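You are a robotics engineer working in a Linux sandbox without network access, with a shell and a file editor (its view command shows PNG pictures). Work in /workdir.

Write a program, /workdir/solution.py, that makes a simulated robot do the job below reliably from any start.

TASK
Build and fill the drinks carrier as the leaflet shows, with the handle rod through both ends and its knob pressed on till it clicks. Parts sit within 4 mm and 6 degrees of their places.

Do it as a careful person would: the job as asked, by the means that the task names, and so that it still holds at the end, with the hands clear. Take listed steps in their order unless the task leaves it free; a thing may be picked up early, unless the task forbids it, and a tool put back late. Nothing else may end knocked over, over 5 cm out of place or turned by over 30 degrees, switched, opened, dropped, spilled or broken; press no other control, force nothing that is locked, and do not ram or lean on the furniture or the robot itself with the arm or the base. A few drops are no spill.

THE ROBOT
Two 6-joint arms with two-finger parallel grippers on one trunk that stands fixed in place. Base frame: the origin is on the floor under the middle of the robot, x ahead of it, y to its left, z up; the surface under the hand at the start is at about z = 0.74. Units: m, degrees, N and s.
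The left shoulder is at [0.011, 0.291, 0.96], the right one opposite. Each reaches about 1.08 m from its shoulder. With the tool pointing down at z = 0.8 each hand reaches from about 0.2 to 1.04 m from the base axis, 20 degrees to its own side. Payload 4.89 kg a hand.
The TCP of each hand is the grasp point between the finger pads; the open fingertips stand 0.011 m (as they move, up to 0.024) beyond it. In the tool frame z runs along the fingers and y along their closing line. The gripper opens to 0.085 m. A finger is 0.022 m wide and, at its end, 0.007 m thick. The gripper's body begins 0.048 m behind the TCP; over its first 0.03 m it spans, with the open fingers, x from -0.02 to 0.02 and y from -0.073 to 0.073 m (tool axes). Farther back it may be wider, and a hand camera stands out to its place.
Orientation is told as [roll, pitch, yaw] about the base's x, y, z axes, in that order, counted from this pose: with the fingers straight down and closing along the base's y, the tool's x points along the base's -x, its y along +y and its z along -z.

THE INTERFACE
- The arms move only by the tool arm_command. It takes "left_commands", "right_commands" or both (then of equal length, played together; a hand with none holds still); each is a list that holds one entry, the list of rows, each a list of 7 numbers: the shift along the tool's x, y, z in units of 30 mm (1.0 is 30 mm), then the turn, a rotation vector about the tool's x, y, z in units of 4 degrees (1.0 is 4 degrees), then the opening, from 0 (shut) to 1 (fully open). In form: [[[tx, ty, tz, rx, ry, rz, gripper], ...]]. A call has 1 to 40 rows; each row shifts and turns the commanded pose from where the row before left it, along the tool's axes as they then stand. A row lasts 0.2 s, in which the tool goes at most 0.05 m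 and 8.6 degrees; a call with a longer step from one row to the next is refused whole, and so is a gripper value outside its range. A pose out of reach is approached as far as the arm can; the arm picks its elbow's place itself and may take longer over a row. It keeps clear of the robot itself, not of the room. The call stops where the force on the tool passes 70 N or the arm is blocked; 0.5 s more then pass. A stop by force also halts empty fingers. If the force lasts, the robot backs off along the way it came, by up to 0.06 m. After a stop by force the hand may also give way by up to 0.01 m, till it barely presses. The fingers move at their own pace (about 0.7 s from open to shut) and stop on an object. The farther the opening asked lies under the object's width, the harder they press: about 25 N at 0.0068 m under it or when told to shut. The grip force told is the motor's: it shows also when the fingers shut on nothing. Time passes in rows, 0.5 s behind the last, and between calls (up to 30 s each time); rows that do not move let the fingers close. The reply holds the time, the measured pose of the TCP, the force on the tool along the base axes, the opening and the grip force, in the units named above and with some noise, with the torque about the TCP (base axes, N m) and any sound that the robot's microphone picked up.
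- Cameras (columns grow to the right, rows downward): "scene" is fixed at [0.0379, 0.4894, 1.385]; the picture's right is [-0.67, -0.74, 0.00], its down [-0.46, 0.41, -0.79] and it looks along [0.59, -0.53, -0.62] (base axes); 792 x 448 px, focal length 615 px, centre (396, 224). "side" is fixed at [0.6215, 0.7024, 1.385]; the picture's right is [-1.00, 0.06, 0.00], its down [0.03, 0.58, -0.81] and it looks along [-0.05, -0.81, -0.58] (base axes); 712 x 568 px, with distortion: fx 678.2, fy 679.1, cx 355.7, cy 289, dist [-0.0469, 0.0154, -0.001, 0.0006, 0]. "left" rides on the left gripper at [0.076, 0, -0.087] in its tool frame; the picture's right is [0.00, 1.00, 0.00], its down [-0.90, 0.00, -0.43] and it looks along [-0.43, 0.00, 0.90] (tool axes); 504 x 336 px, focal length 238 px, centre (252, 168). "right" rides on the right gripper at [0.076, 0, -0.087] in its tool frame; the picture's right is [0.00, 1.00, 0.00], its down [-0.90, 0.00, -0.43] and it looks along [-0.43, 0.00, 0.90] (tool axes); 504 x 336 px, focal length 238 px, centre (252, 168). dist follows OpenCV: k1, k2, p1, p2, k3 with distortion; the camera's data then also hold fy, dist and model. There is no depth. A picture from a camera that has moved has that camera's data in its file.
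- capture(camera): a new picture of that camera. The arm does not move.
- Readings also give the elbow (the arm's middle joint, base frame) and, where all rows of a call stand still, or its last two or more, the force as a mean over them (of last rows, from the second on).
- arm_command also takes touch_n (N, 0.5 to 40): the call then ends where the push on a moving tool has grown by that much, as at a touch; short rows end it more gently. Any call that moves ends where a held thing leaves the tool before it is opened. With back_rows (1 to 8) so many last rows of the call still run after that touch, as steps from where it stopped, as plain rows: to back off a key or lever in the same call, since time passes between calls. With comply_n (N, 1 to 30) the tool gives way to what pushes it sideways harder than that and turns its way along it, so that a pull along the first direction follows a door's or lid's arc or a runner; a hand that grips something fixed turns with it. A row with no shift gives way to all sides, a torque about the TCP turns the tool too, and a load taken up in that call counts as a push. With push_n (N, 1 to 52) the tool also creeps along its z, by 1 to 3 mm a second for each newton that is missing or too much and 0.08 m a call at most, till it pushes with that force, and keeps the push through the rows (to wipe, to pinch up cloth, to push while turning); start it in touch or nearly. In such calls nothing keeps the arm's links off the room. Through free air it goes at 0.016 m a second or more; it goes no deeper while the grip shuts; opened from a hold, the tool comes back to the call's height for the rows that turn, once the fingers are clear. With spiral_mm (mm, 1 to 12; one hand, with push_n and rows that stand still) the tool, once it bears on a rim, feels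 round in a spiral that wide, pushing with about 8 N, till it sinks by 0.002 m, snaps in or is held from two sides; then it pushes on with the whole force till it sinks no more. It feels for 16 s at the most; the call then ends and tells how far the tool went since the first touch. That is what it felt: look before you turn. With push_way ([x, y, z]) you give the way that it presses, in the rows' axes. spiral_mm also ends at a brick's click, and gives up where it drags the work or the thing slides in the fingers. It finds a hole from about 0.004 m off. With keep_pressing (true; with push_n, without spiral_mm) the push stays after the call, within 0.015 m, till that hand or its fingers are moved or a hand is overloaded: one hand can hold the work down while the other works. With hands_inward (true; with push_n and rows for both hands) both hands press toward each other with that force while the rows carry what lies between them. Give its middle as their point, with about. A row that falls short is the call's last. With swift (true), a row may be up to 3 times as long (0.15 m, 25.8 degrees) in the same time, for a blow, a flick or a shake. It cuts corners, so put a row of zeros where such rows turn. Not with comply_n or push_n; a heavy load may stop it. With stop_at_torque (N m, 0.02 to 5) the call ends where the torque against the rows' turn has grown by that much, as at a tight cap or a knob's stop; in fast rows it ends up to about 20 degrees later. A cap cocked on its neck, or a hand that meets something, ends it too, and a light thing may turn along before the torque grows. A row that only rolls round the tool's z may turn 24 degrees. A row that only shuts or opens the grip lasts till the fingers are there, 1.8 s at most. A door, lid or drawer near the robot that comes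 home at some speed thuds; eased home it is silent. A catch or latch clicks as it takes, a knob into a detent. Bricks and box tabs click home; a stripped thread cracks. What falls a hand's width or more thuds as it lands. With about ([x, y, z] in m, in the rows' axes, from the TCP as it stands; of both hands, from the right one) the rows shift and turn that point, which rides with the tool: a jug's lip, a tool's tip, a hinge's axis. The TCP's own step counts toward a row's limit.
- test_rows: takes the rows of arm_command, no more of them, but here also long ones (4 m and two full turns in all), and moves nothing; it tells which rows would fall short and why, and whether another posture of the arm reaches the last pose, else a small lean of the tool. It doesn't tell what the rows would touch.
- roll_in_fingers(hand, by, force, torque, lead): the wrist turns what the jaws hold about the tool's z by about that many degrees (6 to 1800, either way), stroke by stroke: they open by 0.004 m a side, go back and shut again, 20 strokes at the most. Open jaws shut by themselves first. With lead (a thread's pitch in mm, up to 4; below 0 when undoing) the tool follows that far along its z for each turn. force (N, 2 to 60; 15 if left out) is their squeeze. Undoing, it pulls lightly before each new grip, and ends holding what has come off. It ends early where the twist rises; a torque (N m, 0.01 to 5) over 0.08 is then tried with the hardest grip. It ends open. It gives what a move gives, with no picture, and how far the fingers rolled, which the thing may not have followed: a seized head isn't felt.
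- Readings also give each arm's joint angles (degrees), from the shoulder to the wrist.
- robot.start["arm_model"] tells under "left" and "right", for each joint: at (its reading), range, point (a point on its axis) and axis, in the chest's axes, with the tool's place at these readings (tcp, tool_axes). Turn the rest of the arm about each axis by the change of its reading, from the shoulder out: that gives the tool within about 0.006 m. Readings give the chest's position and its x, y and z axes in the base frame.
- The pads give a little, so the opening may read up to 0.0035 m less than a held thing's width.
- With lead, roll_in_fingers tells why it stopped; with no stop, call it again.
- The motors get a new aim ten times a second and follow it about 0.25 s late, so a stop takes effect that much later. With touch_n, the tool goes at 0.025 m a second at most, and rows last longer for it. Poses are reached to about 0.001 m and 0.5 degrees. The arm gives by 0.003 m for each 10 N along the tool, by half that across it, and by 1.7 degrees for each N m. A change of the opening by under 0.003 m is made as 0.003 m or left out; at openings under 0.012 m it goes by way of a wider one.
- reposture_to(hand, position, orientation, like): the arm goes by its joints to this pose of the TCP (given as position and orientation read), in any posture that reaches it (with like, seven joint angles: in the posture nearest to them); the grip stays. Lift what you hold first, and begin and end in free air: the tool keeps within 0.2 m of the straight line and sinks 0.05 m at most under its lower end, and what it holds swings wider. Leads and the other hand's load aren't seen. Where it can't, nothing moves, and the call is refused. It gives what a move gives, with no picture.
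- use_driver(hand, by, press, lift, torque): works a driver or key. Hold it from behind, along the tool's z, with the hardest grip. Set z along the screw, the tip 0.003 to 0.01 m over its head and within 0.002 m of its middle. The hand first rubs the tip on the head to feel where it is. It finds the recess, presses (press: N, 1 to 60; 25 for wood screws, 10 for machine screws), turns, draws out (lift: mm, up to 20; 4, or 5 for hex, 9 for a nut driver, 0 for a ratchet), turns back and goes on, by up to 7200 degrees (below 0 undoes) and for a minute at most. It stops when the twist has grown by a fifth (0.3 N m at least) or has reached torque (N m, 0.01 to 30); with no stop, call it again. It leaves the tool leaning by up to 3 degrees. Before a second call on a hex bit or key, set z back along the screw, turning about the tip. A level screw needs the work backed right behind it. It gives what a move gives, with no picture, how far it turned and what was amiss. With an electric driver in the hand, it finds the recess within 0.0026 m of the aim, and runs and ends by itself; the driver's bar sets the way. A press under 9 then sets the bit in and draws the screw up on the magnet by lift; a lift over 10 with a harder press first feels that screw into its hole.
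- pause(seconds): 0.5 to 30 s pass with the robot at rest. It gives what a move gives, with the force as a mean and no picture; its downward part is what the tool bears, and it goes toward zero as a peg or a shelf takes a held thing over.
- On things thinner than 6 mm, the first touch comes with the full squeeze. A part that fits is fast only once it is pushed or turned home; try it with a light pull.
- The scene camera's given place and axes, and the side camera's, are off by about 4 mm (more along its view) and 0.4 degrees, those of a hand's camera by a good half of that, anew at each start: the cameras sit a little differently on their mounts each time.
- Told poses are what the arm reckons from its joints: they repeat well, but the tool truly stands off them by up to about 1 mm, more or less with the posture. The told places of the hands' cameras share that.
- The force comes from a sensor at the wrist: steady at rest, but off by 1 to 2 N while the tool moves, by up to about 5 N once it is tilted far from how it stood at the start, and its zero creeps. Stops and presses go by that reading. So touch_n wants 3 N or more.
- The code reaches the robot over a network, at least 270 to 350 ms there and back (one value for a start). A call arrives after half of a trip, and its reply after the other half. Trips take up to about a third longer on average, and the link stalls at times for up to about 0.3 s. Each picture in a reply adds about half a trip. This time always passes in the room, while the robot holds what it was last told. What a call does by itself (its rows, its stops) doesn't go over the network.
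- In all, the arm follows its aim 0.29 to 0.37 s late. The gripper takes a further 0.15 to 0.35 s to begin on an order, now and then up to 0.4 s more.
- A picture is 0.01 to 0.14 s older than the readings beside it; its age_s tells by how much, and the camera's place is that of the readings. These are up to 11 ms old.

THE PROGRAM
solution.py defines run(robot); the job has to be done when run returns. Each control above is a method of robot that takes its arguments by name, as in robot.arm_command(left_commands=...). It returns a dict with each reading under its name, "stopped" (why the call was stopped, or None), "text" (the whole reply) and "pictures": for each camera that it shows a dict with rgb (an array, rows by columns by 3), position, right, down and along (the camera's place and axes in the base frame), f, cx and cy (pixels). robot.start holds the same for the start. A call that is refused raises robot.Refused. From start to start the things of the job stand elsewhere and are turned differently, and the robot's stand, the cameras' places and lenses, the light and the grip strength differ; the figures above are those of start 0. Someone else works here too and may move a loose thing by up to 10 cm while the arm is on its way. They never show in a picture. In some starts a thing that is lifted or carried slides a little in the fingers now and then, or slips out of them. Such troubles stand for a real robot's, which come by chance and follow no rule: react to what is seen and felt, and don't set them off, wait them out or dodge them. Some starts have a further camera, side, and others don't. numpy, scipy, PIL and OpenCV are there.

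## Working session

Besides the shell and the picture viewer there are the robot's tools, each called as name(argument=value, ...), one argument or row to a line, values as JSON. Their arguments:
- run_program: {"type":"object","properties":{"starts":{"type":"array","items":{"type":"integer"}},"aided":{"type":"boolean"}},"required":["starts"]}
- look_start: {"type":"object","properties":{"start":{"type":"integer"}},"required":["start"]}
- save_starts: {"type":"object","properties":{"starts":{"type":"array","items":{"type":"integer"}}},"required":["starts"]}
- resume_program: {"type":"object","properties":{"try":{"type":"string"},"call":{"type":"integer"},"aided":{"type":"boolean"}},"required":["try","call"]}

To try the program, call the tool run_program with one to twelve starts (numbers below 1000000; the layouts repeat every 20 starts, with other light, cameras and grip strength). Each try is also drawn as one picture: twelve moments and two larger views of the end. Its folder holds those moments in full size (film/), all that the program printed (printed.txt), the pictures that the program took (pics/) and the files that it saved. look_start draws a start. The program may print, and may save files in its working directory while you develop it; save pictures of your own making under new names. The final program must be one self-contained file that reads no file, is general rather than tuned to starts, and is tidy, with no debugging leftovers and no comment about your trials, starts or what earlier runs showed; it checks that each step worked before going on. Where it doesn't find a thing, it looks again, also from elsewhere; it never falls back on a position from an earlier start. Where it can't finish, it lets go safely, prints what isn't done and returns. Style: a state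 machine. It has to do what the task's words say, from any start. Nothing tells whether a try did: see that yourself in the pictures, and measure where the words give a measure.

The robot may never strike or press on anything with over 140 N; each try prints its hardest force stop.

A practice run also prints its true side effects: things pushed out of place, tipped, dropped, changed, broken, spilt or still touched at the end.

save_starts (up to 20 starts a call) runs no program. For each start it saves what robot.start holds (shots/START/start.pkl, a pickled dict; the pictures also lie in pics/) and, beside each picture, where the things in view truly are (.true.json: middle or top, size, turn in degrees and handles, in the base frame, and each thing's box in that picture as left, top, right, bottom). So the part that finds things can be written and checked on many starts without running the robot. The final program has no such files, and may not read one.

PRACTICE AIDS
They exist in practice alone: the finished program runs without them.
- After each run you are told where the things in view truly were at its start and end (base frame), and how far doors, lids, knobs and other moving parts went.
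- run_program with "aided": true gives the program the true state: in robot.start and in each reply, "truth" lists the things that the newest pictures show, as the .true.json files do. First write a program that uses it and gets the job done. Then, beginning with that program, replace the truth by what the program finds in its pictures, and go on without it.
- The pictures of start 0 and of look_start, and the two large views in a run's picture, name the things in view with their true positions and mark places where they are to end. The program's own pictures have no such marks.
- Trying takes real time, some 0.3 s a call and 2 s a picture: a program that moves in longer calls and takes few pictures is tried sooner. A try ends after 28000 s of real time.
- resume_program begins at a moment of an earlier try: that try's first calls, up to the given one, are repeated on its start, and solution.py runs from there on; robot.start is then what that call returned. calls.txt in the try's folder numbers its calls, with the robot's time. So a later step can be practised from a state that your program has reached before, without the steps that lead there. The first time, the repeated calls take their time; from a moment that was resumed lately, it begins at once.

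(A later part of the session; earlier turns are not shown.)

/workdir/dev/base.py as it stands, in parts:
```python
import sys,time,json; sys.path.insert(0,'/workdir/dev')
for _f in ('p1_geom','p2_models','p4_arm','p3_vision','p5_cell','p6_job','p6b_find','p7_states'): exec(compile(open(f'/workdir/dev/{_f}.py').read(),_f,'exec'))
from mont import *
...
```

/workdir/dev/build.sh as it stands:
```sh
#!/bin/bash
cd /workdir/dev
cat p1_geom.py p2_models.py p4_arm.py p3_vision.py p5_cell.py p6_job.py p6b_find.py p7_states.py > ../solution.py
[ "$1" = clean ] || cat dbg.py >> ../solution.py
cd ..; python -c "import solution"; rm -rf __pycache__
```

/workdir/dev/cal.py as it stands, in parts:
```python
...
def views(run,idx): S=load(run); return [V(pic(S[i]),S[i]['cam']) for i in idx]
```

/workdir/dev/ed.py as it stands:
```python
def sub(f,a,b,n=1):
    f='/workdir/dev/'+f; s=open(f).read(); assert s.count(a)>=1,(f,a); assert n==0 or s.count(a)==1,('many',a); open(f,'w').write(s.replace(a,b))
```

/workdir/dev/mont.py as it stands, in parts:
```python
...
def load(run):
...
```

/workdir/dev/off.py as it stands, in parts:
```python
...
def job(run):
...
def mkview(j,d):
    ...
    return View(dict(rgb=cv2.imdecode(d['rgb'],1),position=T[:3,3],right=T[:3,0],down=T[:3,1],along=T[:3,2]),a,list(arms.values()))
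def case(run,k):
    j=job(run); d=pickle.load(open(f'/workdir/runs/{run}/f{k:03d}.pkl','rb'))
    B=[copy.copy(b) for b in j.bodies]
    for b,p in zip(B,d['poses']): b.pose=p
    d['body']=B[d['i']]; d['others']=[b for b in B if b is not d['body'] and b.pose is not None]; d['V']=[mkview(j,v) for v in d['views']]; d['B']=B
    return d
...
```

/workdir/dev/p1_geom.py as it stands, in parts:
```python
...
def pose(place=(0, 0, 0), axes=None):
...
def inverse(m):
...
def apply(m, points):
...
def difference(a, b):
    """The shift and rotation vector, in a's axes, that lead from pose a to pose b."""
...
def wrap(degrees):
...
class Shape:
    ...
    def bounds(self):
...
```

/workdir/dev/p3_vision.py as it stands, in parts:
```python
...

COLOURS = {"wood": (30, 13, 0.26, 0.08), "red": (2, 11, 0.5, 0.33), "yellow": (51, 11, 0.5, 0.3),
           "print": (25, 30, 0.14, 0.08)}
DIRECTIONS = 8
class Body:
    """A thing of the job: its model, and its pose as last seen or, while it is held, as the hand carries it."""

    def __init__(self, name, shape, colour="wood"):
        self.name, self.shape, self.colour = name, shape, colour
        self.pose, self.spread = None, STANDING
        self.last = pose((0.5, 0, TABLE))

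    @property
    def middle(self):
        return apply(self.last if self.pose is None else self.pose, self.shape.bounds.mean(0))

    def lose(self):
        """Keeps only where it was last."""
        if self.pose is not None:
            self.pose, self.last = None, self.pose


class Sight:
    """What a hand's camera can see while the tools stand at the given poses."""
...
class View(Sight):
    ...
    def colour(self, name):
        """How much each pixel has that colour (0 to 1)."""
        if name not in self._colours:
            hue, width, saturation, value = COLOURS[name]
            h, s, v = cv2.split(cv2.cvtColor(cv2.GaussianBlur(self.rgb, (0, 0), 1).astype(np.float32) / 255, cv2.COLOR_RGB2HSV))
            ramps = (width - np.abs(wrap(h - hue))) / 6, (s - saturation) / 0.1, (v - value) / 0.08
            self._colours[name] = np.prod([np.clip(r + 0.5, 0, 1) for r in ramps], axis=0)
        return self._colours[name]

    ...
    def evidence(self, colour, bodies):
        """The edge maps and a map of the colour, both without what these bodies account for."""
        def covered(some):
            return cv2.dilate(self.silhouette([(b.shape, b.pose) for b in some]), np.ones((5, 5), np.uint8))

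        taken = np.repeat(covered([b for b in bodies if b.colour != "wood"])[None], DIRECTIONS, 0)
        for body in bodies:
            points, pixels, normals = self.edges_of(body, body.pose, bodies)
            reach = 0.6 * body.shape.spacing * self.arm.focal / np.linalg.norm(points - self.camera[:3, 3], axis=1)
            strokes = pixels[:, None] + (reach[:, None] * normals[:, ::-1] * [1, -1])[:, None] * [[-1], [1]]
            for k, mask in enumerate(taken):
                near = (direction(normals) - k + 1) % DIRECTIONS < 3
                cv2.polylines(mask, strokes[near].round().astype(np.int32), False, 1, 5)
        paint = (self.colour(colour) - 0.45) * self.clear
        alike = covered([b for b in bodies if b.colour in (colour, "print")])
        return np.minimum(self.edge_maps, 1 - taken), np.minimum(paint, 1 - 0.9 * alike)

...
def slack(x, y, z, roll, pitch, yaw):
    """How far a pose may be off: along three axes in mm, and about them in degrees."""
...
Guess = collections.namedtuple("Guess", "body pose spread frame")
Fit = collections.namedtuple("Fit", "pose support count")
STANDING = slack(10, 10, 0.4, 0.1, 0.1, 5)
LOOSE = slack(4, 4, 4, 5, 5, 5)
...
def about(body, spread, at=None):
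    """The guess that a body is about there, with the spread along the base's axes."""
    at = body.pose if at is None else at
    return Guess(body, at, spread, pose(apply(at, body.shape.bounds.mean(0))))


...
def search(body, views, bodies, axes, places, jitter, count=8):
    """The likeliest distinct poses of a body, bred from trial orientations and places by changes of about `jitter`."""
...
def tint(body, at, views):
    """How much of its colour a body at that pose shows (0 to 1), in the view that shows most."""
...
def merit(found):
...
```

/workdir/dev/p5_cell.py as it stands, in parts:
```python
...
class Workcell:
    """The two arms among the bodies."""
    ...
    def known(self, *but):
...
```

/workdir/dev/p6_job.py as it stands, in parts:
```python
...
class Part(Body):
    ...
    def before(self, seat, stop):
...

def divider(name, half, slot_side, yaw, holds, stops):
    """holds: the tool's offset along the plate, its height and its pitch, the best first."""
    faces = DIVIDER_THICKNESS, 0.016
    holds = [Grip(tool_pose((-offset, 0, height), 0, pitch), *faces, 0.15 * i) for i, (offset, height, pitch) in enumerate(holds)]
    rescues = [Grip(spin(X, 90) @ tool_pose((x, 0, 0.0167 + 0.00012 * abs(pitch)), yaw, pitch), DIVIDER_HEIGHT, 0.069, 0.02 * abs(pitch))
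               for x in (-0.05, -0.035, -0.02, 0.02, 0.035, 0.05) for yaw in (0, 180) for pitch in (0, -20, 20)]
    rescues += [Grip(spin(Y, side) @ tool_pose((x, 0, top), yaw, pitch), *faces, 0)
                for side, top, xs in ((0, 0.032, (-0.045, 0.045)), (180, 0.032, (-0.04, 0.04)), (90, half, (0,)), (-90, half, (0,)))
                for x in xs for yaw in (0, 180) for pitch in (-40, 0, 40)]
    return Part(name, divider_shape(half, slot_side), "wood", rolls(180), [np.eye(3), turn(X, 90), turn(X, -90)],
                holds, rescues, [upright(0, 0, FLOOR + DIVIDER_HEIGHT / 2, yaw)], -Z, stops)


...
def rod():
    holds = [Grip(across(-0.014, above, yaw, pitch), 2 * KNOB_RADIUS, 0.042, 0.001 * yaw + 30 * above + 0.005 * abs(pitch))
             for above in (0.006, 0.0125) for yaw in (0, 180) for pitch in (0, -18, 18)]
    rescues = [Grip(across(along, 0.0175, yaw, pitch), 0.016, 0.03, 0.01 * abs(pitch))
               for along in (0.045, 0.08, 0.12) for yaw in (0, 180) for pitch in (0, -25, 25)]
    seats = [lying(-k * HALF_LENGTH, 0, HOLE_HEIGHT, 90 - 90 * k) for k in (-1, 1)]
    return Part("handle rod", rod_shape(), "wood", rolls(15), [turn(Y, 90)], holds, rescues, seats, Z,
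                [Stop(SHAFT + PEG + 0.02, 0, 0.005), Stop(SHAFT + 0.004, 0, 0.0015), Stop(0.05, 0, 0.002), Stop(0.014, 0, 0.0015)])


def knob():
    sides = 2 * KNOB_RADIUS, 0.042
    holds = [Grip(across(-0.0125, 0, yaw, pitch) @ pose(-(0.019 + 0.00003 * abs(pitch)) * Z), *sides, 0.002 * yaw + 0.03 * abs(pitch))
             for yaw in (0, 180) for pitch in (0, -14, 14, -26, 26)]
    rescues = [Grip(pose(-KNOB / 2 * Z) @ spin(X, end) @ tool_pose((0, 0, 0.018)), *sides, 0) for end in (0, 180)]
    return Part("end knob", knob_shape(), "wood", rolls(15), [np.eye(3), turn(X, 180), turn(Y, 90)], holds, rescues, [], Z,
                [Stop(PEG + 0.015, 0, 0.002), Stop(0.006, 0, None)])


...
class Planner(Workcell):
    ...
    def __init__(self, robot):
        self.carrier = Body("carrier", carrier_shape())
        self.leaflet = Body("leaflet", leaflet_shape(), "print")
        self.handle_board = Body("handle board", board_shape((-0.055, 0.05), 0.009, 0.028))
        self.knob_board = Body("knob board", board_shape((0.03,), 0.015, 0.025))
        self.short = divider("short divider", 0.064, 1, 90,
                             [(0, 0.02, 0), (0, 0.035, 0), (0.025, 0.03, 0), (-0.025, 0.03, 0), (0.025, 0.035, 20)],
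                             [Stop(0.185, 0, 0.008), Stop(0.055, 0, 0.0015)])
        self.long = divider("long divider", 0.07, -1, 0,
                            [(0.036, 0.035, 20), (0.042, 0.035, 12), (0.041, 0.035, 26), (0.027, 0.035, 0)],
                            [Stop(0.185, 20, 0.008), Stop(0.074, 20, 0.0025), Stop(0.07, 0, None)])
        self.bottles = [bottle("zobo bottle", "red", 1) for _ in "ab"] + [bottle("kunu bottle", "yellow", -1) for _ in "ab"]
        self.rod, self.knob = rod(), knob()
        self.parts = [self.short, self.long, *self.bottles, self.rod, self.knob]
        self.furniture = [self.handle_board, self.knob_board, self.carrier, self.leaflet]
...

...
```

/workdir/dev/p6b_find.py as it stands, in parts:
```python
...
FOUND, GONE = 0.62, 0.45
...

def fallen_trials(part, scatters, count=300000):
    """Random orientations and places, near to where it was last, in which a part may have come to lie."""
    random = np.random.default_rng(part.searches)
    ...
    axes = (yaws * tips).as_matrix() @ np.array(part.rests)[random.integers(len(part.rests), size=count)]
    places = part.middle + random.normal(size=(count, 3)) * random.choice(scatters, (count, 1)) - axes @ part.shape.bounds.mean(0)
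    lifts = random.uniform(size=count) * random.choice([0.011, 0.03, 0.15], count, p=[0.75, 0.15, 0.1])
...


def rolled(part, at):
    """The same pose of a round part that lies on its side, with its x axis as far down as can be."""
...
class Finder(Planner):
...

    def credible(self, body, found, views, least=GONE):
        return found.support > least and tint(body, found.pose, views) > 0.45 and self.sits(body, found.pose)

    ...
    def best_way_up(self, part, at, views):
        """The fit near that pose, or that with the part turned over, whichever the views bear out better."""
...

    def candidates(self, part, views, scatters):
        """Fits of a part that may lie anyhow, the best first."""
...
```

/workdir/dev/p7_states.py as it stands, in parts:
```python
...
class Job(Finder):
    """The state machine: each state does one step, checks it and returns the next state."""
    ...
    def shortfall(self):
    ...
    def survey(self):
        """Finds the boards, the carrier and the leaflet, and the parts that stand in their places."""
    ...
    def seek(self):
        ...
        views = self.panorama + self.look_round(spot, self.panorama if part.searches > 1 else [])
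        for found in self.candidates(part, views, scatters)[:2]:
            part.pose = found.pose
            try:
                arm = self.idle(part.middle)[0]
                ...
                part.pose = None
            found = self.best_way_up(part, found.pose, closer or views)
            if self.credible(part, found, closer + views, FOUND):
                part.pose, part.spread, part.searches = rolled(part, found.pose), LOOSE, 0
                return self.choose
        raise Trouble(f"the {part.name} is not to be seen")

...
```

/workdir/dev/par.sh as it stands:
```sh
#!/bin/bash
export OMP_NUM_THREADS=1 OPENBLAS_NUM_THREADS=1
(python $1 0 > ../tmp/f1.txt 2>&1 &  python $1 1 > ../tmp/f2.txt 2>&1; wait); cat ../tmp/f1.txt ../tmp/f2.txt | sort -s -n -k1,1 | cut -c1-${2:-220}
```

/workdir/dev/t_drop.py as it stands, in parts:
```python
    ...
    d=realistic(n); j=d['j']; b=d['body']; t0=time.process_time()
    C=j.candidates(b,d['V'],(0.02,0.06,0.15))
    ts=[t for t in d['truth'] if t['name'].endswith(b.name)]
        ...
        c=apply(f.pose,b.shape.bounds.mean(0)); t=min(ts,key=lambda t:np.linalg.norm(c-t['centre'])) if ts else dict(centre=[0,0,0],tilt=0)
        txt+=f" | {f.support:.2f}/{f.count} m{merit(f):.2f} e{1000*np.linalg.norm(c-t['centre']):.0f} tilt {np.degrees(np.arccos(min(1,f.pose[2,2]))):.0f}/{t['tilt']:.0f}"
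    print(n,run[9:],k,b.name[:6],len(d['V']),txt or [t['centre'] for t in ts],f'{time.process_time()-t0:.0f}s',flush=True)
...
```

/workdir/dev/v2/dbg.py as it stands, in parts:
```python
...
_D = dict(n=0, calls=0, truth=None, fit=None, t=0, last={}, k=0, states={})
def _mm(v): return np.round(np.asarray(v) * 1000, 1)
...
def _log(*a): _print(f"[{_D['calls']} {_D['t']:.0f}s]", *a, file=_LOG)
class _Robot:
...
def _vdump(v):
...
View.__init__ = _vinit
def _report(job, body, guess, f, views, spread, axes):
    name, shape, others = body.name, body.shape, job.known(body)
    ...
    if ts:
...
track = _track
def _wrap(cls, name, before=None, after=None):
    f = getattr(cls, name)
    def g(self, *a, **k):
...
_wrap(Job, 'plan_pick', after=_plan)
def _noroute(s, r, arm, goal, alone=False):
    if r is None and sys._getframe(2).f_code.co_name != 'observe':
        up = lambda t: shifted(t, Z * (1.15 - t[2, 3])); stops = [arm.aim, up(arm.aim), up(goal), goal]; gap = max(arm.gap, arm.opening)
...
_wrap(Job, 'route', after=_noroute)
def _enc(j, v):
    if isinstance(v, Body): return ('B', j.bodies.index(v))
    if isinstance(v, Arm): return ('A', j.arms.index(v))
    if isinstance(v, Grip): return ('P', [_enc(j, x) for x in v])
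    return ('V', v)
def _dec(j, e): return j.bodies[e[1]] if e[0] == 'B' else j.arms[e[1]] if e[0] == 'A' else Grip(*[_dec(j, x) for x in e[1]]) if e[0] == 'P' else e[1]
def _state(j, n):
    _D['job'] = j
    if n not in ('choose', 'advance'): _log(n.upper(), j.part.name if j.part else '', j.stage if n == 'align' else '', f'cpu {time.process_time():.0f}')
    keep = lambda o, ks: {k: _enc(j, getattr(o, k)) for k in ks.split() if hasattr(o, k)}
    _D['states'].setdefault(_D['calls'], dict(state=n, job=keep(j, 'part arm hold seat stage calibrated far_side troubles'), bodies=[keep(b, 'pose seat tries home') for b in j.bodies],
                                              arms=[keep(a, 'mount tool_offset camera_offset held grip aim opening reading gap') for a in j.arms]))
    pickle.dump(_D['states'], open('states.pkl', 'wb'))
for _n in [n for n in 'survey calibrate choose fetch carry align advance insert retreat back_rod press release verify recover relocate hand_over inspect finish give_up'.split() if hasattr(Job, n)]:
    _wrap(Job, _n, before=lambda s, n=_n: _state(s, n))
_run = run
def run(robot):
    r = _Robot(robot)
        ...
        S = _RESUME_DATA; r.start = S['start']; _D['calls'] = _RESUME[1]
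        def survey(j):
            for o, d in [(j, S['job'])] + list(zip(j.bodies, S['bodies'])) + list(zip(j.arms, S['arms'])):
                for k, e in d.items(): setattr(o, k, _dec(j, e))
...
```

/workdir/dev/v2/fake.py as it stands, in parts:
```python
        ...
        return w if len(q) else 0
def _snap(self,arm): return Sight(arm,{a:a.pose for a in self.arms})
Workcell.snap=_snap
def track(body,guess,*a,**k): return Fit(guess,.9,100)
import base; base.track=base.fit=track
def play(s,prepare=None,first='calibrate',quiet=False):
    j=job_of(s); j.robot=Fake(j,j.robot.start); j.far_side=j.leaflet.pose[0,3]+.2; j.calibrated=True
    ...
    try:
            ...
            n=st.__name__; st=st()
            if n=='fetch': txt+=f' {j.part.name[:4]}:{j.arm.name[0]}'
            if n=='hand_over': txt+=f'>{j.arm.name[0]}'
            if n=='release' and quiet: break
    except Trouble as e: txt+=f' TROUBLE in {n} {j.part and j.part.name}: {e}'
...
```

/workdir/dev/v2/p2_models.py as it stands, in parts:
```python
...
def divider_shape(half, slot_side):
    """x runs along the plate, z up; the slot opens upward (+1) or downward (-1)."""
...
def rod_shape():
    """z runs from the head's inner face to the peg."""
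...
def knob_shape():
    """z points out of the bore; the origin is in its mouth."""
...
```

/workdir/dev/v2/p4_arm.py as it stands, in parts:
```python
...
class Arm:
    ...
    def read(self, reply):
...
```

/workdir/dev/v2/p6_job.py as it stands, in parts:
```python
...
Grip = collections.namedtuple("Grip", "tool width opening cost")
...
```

View /workdir/tmp/a.jpg

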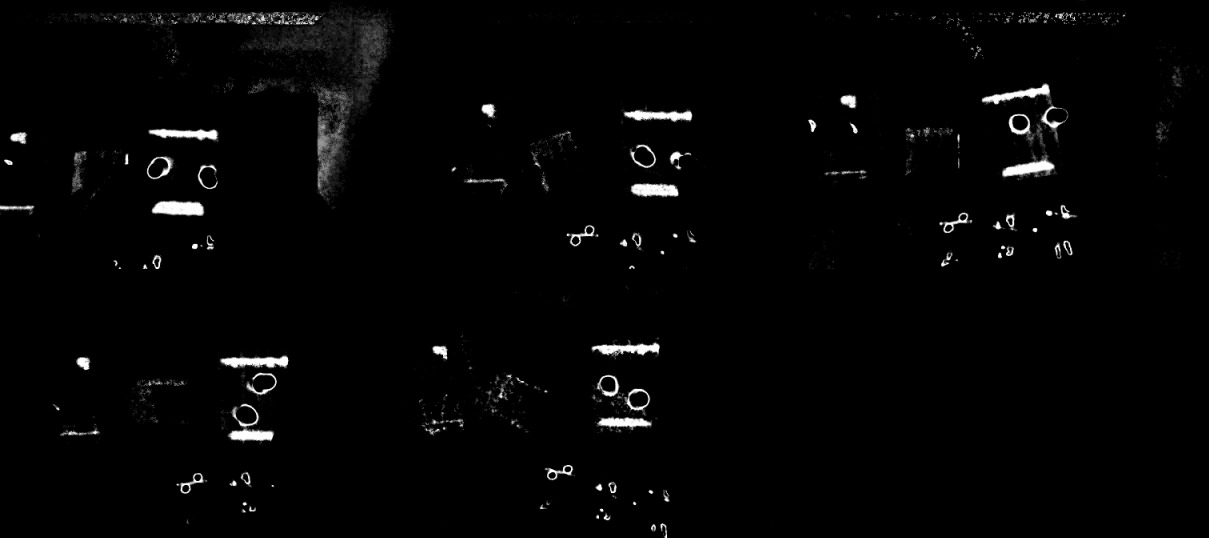

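```bash
cd /workdir/dev; python - <<'E'
from ed import sub
f='p3_vision.py'
sub(f,'''        """How much each pixel has that colour (0 to 1)."""
        if name not in self._colours:
            hue, width, saturation, value = COLOURS[name]
            h, s, v = cv2.split(cv2.cvtColor(cv2.GaussianBlur(self.rgb, (0, 0), 1).astype(np.float32) / 255, cv2.COLOR_RGB2HSV))
            ramps = (width - np.abs(wrap(h - hue))) / 6, (s - saturation) / 0.1, (v - value) / 0.08
''','''        """How much each pixel has that colour (0 to 1). Dark wood is told by being redder than most wood in view."""
        if name not in self._colours:
            hue, width, saturation, value = COLOURS[name]
            h, s, v = cv2.split(cv2.cvtColor(cv2.GaussianBlur(self.rgb, (0, 0), 1).astype(np.float32) / 255, cv2.COLOR_RGB2HSV))
            ramps = [(width - np.abs(wrap(h - hue))) / 6, (s - saturation) / 0.1, (v - value) / 0.08]
            if name == "dark wood":
                wood = np.append(h[self.colour("wood") > 0.5], np.full(3000, 35))
                ramps.append((np.percentile(wood, 70) - 4.5 - h) / 4)
''')
sub(f,'''COLOURS = {"wood": (30, 13, 0.26, 0.08), "red": (2, 11, 0.5, 0.33), "yellow": (51, 11, 0.5, 0.3),
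           "print": (25, 30, 0.14, 0.08)}''','''COLOURS = {"wood": (30, 13, 0.26, 0.08), "dark wood": (28, 13, 0.26, 0.08), "red": (2, 11, 0.5, 0.33),
           "yellow": (51, 11, 0.5, 0.3), "print": (25, 30, 0.14, 0.08)}''')
sub(f,'if b.colour != "wood"]','if "wood" not in b.colour]')
sub(f,'''if b.colour in (colour, "print")]''','''if colour in b.colour or "wood" not in b.colour]''')
f='p6_job.py'
sub(f,'def divider(name, half,','def divider(name, colour, half,')
sub(f,'divider_shape(half, slot_side), "wood",','divider_shape(half, slot_side), colour,')
sub(f,'divider("short divider",','divider("short divider", "wood",')
sub(f,'divider("long divider",','divider("long divider", "dark wood",')
sub(f,'rod_shape(), "wood"','rod_shape(), "dark wood"')
sub(f,'knob_shape(), "wood"','knob_shape(), "dark wood"')
sub('t_drop.py',"m{merit(f):.2f}","m{merit(f):.2f} t{tint(b,f.pose,d['V']):.1f}")
sub('t_drop.py',"C[:3]","C[:2]")
E
./par.sh t_drop.py
```

```text
0 1 0 zobo b 7  | 0.74/810 m3.97 t1.0 e1 tilt 1/0 | 0.74/814 m3.97 t1.0 e1 tilt 1/0 16s
1 1 1 zobo b 7  | 0.75/667 m3.82 t1.0 e1 tilt 0/0 | 0.75/668 m3.81 t1.0 e1 tilt 0/0 13s
2 1 2 kunu b 7  | 0.69/849 m3.73 t0.7 e1 tilt 90/90 | 0.69/852 m3.73 t0.7 e1 tilt 90/90 15s
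3 1 3 kunu b 7  | 0.84/866 m4.54 t1.0 e1 tilt 0/0 | 0.84/864 m4.54 t1.0 e1 tilt 0/0 11s
4 1 4 handle 7  | 0.76/983 m4.26 t1.0 e1 tilt 92/92 | 0.76/983 m4.26 t1.0 e1 tilt 92/92 13s
5 1 5 end kn 7  | 0.60/467 m2.80 t1.0 e7 tilt 20/180 | 0.56/422 m2.54 t1.0 e118 tilt 77/180 13s
6 13 0 zobo b 7  | 0.80/814 m4.28 t1.0 e2 tilt 0/0 | 0.80/814 m4.28 t1.0 e2 tilt 0/0 11s
7 13 1 zobo b 7  | 0.85/641 m4.27 t1.0 e1 tilt 0/0 | 0.85/642 m4.27 t1.0 e2 tilt 0/0 12s
8 13 2 kunu b 7  | 0.80/1039 m4.53 t1.0 e1 tilt 91/90 | 0.80/1031 m4.51 t1.0 e1 tilt 91/90 14s
9 13 3 handle 7  | 0.90/845 m4.86 t1.0 e1 tilt 98/98 | 0.90/846 m4.85 t1.0 e1 tilt 98/98 17s
10 13 4 end kn 7  | 0.79/556 m3.81 t1.0 e1 tilt 89/90 | 0.78/553 m3.79 t1.0 e1 tilt 89/90 10s
11 16 0 short  7  | 0.69/1060 m3.96 t1.0 e1 tilt 1/0 | 0.64/1095 m3.68 t1.0 e6 tilt 8/0 17s
12 16 1 long d 7  | 0.87/1338 m5.28 t1.0 e2 tilt 89/90 | 0.87/1337 m5.23 t1.0 e2 tilt 88/90 18s
13 16 2 zobo b 7 [[0.48, 0.306, 0.81], [0.352, 0.01, 0.026]] 14s
14 16 3 zobo b 7  | 0.68/763 m3.58 t1.0 e2 tilt 1/0 | 0.68/762 m3.56 t1.0 e1 tilt 1/0 12s
15 16 4 kunu b 7  | 0.72/609 m3.56 t1.0 e2 tilt 91/90 | 0.71/607 m3.55 t1.0 e2 tilt 91/90 16s
16 16 5 kunu b 7  | 0.71/882 m3.89 t1.0 e1 tilt 91/91 | 0.71/887 m3.89 t1.0 e1 tilt 90/91 18s
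17 16 6 handle 7  | 0.64/1111 m3.71 t1.0 e1 tilt 92/92 | 0.64/1109 m3.70 t1.0 e1 tilt 92/92 19s
18 16 7 end kn 7  | 0.75/606 m3.70 t1.0 e1 tilt 1/180 | 0.74/607 m3.69 t1.0 e0 tilt 2/180 11s
19 7 0 short  7  | 0.89/1049 m5.06 t1.0 e1 tilt 89/90 | 0.89/1049 m5.06 t1.0 e1 tilt 89/90 16s
20 7 1 long d 7  | 0.69/832 m3.72 t1.0 e1 tilt 42/42 | 0.69/833 m3.70 t1.0 e1 tilt 41/42 15s
21 7 2 zobo b 7  | 0.68/934 m3.76 t1.0 e1 tilt 73/73 | 0.68/932 m3.73 t1.0 e1 tilt 73/73 14s
22 7 3 zobo b 7  | 0.68/454 m3.12 t0.5 e3 tilt 92/90 | 0.68/454 m3.12 t0.5 e3 tilt 91/90 15s
23 7 4 kunu b 7  | 0.87/922 m4.79 t1.0 e1 tilt 0/0 | 0.87/922 m4.79 t1.0 e1 tilt 0/0 13s
24 7 5 kunu b 7  | 0.78/1038 m4.42 t1.0 e1 tilt 89/90 | 0.78/1037 m4.42 t1.0 e1 tilt 89/90 18s
25 7 6 handle 7  | 0.67/1075 m3.86 t1.0 e1 tilt 90/90 | 0.67/1076 m3.84 t1.0 e1 tilt 90/90 19s
26 7 7 end kn 7  | 0.51/478 m2.40 t1.0 e855 tilt 125/90 | 0.54/363 m2.36 t1.0 e1192 tilt 53/90 13s
27 8 0 short  7  | 0.80/1127 m4.63 t1.0 e2 tilt 0/0 | 0.80/1127 m4.63 t1.0 e2 tilt 0/0 15s
28 8 1 long d 7  | 0.86/1130 m4.98 t1.0 e0 tilt 87/90 | 0.87/1084 m4.98 t1.0 e1 tilt 90/90 17s
29 8 2 zobo b 7  | 0.79/777 m4.15 t1.0 e2 tilt 92/90 | 0.78/779 m4.14 t1.0 e1 tilt 92/90 15s
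30 8 3 zobo b 7  | 0.77/660 m3.93 t1.0 e4 tilt 87/90 | 0.77/661 m3.89 t1.0 e3 tilt 88/90 14s
31 8 4 kunu b 7  | 0.84/883 m4.59 t1.0 e2 tilt 90/90 | 0.84/883 m4.56 t1.0 e2 tilt 90/90 11s
32 8 5 kunu b 7  | 0.91/872 m4.95 t1.0 e1 tilt 0/0 | 0.91/870 m4.94 t1.0 e1 tilt 0/0 12s
33 8 6 end kn 7  | 0.73/429 m3.34 t1.0 e1 tilt 93/90 | 0.60/417 m2.71 t1.0 e4 tilt 145/90 11s
```

```bash
cd /workdir/dev; python - <<'E'
from ed import sub
f='p6b_find.py'
sub(f,'''def fallen_trials(part, scatters, count=300000):
    """Random orientations and places, near to where it was last, in which a part may have come to lie."""''','''def fallen_trials(part, spot, scatters, count=300000):
    """Random orientations and places, scattered round a spot, in which a part may have come to lie."""''')
sub(f,'places = part.middle + random','places = spot + random')
s=open('/workdir/dev/'+f).read()
s=s[:s.index('    def candidates(')]+'''    def candidates(self, part, views, spot, scatters):
        """Fits, at different places round a spot, of a part that may lie anyhow; the best first."""
        guesses = search(part, views, self.known(), *fallen_trials(part, spot, scatters), slack(5, 5, 4, 9, 9, 6))
        fits = [self.best_way_up(part, at, views) for at in guesses]
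        fits += [track(about(part, STANDING, at), views, self.known()) for at in part.places]
        kept = []
        for found in sorted(fits, key=merit, reverse=True):
            if self.credible(part, found, views) and all(np.linalg.norm(part.centre(found.pose) - part.centre(k.pose)) > 0.03 for k in kept):
                kept.append(found)
        return kept
'''
open('/workdir/dev/'+f,'w').write(s)
sub(f,'''found, views, least=GONE):
        return found.support > least and''','''found, views):
        return found.support > GONE and''')
f='p3_vision.py'
sub(f,'''    @property
    def middle(self):
        return apply(self.last if self.pose is None else self.pose, self.shape.bounds.mean(0))
''','''    def centre(self, at):
        return apply(at, self.shape.bounds.mean(0))

    @property
    def middle(self):
        return self.centre(self.last if self.pose is None else self.pose)
''')
sub(f,'pose(apply(at, body.shape.bounds.mean(0))))','pose(body.centre(at)))')
f='p7_states.py'
sub(f,'''        for found in self.candidates(part, views, scatters)[:2]:
            part.pose = found.pose
''','''        for rough in self.candidates(part, views, part.middle, scatters)[:3]:
            part.pose = rough.pose
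''')
sub(f,'''            found = self.best_way_up(part, found.pose, closer or views)
            if self.credible(part, found, closer + views, FOUND):
                part.pose, part.spread, part.searches = rolled(part, found.pose), LOOSE, 0
                return self.choose
''','''            for found in self.candidates(part, closer + views[-3:], part.centre(rough.pose), (0.004, 0.012))[:1]:
                if found.support > FOUND + 0.025 * (2 - part.searches):
                    part.pose, part.spread, part.searches = rolled(part, found.pose), LOOSE, 0
                    return self.choose
''')
sub('t_drop.py',"d['V'],(0.02,0.06,0.15))","d['V'],b.middle,(0.02,0.06,0.15)); C=(C and j.candidates(b,d['V'][-3:],b.centre(C[0].pose),(0.004,0.012))[:1])+C")
s=open('/workdir/dev/dbg.py').read()
a=s.index('def _report('); b=s.index('def _wrap(')
s=s[:a]+'''def _vid(v):
    if not hasattr(v, '_id'):
        v._id = _D['n']; _D['n'] += 1; pickle.dump(_vdump(v), open(f'v{v._id:03d}.pkl', 'wb'))
    return v._id
def _err(body, at):
    ts = [t for t in (_D['truth'] or []) if t['name'].endswith(body.name)]
    if not ts: return '', None
    c = body.centre(at); t = min(ts, key=lambda t: np.linalg.norm(c - t['centre']))
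    return f"err {_mm(c - t['centre'])} tilt {np.degrees(np.arccos(min(1, at[2, 2]))):.1f}/{t['tilt']}", t
def _report(job, tag, guess, f, views):
    body = guess.body; d = difference(guess.frame, f.pose @ inverse(guess.pose) @ guess.frame); txt, t = _err(body, f.pose)
    _log(f"  {tag}#{_D['k']} {body.name} v{[_vid(v) for v in views]} {f.support:.2f}/{f.count} moved {_mm(d[:3])} {np.degrees(d[3:])}", txt)
    pickle.dump(dict(i=job.bodies.index(body), guess=guess[1:], found=f.pose, views=[_vid(v) for v in views], truth=t,
                     poses=[b.pose for b in job.bodies]), open(f"f{_D['k']:03d}.pkl", 'wb')); _D['k'] += 1
def _track(guess, views, bodies, _f=track):
    f = _f(guess, views, bodies)
    if sys._getframe(1).f_code.co_name == 'locate': _report(_D['job'], 'fit', guess, f, views)
    return f
track = _track
'''+s[b:]
a=s.index('def _noroute(')
s=s[:a]+'''def _cands(s, r, part, views, *a):
    for f in (r or [])[:3]: _report(s, 'cand', about(part, LOOSE, f.pose), f, views)
    if not r: _log('  no candidates', [_vid(v) for v in views])
_wrap(Job, 'candidates', after=_cands)
def _looked(s, r):
    if s.part.pose is not None and s.arm.held:
        d = difference(s.part.before(s.carrier.pose @ s.seat, s.part.stops[s.stage]), s.part.pose); e = difference(s.arm.pose @ inverse(s.hold.tool), s.part.pose)
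        _log('  look', _mm(d[:3]), np.degrees(d[3:]), 'joint', _mm(e[:3]), np.degrees(e[3:]))
_wrap(Job, 'look', after=_looked)
_wrap(Job, 'measure', after=lambda s, r, p, v: _log('  measure', p.name, _mm(p.error)))
_wrap(Job, 'calibrate', after=lambda s, r: _log('  cal', [(_mm(difference(np.eye(4), a.mount)[:3]), _mm(a.tool_offset)) for a in s.arms]))
def _trouble(s):
    import traceback
_wrap(Job, 'retreat', before=lambda s: _log('JAM', s.part.name, 'short', _mm(s.shortfall()), 'F', s.arm.force))
'''+s[a:]
sub0=s.replace("sys._getframe(2).f_code.co_name != 'observe'","sys._getframe(2).f_code.co_name == 'travel' and alone")
s=sub0
a=s.index('def _enc('); b=s.index('_run = run')
s=s[:a]+'''def _enc(j, v):
    if isinstance(v, Body): return ('B', j.bodies.index(v))
    if isinstance(v, Arm): return ('A', j.arms.index(v))
    if isinstance(v, Grip): return ('P', [_enc(j, x) for x in v])
    if v is STANDING: return ('S', 0)
    return ('V', list(v) if isinstance(v, list) else v)
def _dec(j, e): return j.bodies[e[1]] if e[0] == 'B' else j.arms[e[1]] if e[0] == 'A' else Grip(*[_dec(j, x) for x in e[1]]) if e[0] == 'P' else STANDING if e[0] == 'S' else e[1]
def _state(j, n):
    _D['job'] = j
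    if n not in ('choose', 'advance'): _log(n.upper(), j.part.name if j.part else '', j.stage if n == 'align' else j.arm.name if n == 'carry' else '', f'cpu {time.process_time():.0f}')
    keep = lambda o, ks: {k: _enc(j, getattr(o, k)) for k in ks.split() if hasattr(o, k)}
    _D['states'].setdefault(_D['calls'], dict(state=n, job=keep(j, 'part arm hold seat stage calibrated inspected far_side troubles snags jams'), bodies=[keep(b, 'pose last spread seat error searches picks reseats places missed') for b in j.bodies],
                                              arms=[keep(a, 'mount tool_offset camera_offset held grip aim opening reading gap') for a in j.arms]))
    pickle.dump(_D['states'], open('states.pkl', 'wb'))
for _n in 'survey calibrate choose seek fetch grasp carry align advance insert retreat back_rod press release verify recover hand_over inspect put_down finish give_up'.split():
    _wrap(Job, _n, before=lambda s, n=_n: _state(s, n))
'''+s[b:]
s=s.replace('''        def survey(j):
''','''        def survey(j, _f=Job.survey):
            Job.survey = _f
''').replace('''def _trouble(s):
    import traceback
''','')
open('/workdir/dev/dbg.py','w').write(s)
# offline helpers
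s=open('/workdir/dev/off.py').read()
s=s.replace("d['V']=[mkview(j,v) for v in d['views']]; d['B']=B","d['V']=[view(run,v) for v in d['views']]; d['B']=B; d['G']=Guess(d['body'],*d['guess'])")
s=s.replace("def case(run,k):","def view(run,n): return mkview(job(run),pickle.load(open(f'/workdir/runs/{run}/v{n:03d}.pkl','rb')))\ndef case(run,k):")
open('/workdir/dev/off.py','w').write(s)
s=open('/workdir/dev/fake.py').read()
a=s.index('def _snap'); b=s.index('def play(')
s=s[:a]+'''def _snap(self,arm): return Sight(arm,{a:a.pose for a in self.arms})
Workcell.snap=_snap
import base; base.track=lambda g,*a,**k: Fit(g.pose,.9,100); base.fit=lambda gs,*a,**k: [Fit(g.pose,.9,100) for g in gs]
'''+s[b:]
s=s.replace("if n=='fetch'","if n=='grasp'").replace("if n=='release' and quiet","if n=='put_down': txt+=' PUTDOWN'; break\n            if n=='release' and quiet")
open('/workdir/dev/fake.py','w').write(s)
E
grep -n "" dbg.py | sed -n 36,40p >/dev/null; time python fake.py 3
```

```text
The carrier is built and filled.
3  shor:r long:l zobo:l zobo:l kunu:r kunu:r hand:l end :r rows 1942 calls 189 cpu 89
real	1m29.503s
user	1m27.838s
sys	0m1.612s
```

```bash
cd /workdir/dev; ./build.sh; rm -f ../log.txt
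```

```text
(no output)
```

run_program(
  starts=[2,16],
  aided=true,
)

```text
start 2: the program ran to its end; ended at 957 s after 436 calls; force stops 0; side effects: none; picture: runs/015_start2/film.png
truly, at the start (base frame, m): drinks carrier middle [0.405, -0.042, 0.824], turned -107.0 degrees; short divider middle [0.481, -0.285, 0.779], turned -86.0 degrees; long divider middle [0.483, 0.223, 0.779], turned -87.0 degrees; zobo bottle middle [0.337, 0.274, 0.81], turned 60.0 degrees; zobo bottle middle [0.4, 0.169, 0.81], turned 49.0 degrees; kunu bottle middle [0.336, -0.256, 0.81], turned -171.0 degrees; kunu bottle middle [0.347, -0.372, 0.81], turned -154.0 degrees; handle rod middle [0.272, 0.212, 0.771], turned 3.0 degrees; end knob middle [0.267, -0.271, 0.771], turned 4.0 degrees; carrier leaflet middle [0.688, 0.182, 0.873], turned -85.0 degrees; handle board middle [0.373, 0.217, 0.754], turned -87.0 degrees; knob board middle [0.371, -0.293, 0.753], turned -86.0 degrees
truly, at the end (base frame, m): drinks carrier middle [0.406, -0.039, 0.824], turned -107.0 degrees; short divider middle [0.406, -0.038, 0.778], turned -17.0 degrees; long divider middle [0.406, -0.038, 0.778], turned -108.0 degrees; zobo bottle middle [0.427, -0.086, 0.809], turned -48.0 degrees; zobo bottle middle [0.385, 0.007, 0.809], turned -27.0 degrees; kunu bottle middle [0.449, -0.013, 0.809], turned -98.0 degrees; kunu bottle middle [0.362, -0.065, 0.809], turned -49.0 degrees; handle rod middle [0.406, -0.037, 0.889], turned -17.0 degrees; end knob middle [0.378, -0.127, 0.889], turned -17.0 degrees; knob board middle [0.369, -0.293, 0.753], turned -86.0 degrees
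The carrier is built and filled.

start 16: the program ran to its end; ended at 1056 s after 500 calls; force stops 0; side effects: none; picture: runs/015_start16/film.png
truly, at the start (base frame, m): drinks carrier middle [0.493, -0.009, 0.824], turned 66.0 degrees; short divider middle [0.554, -0.253, 0.779], turned -83.0 degrees; long divider middle [0.546, 0.274, 0.779], turned -90.0 degrees; zobo bottle middle [0.48, 0.306, 0.81], turned -139.0 degrees; zobo bottle middle [0.446, 0.227, 0.81], turned -90.0 degrees; kunu bottle middle [0.449, -0.217, 0.81], turned -83.0 degrees; kunu bottle middle [0.462, -0.283, 0.81], turned 91.0 degrees; handle rod middle [0.335, 0.277, 0.771], turned 0.0 degrees; end knob middle [0.34, -0.249, 0.771], turned 7.0 degrees; knob board middle [0.445, -0.266, 0.753], turned -83.0 degrees; carrier leaflet middle [0.785, 0.208, 0.873], turned -103.0 degrees; handle board middle [0.436, 0.275, 0.754], turned -90.0 degrees
truly, at the end (base frame, m): drinks carrier middle [0.493, -0.009, 0.824], turned 66.0 degrees; short divider middle [0.493, -0.009, 0.778], turned -24.0 degrees; long divider middle [0.493, -0.008, 0.778], turned 66.0 degrees; zobo bottle middle [0.508, -0.058, 0.809], turned -105.0 degrees; zobo bottle middle [0.477, 0.04, 0.809], turned -58.0 degrees; kunu bottle middle [0.447, -0.029, 0.809], turned -18.0 degrees; kunu bottle middle [0.54, 0.013, 0.809], turned 160.0 degrees; handle rod middle [0.494, -0.006, 0.889], turned -24.0 degrees; end knob middle [0.457, -0.092, 0.889], turned -23.0 degrees; handle board middle [0.436, 0.275, 0.754], turned -90.0 degrees; knob board middle [0.445, -0.266, 0.753], turned -83.0 degrees
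fetch: no grip suits the kunu bottle
fetch: no grip suits the kunu bottle
fetch: no grip suits the kunu bottle
fetch: no grip suits the kunu bottle
fetch: no grip suits the kunu bottle
fetch: no grip suits the kunu bottle
fetch: no grip suits the kunu bottle
fetch: no grip suits the kunu bottle
fetch: no grip suits the kunu bottle
Not done: the kunu bottle is not built in.
```

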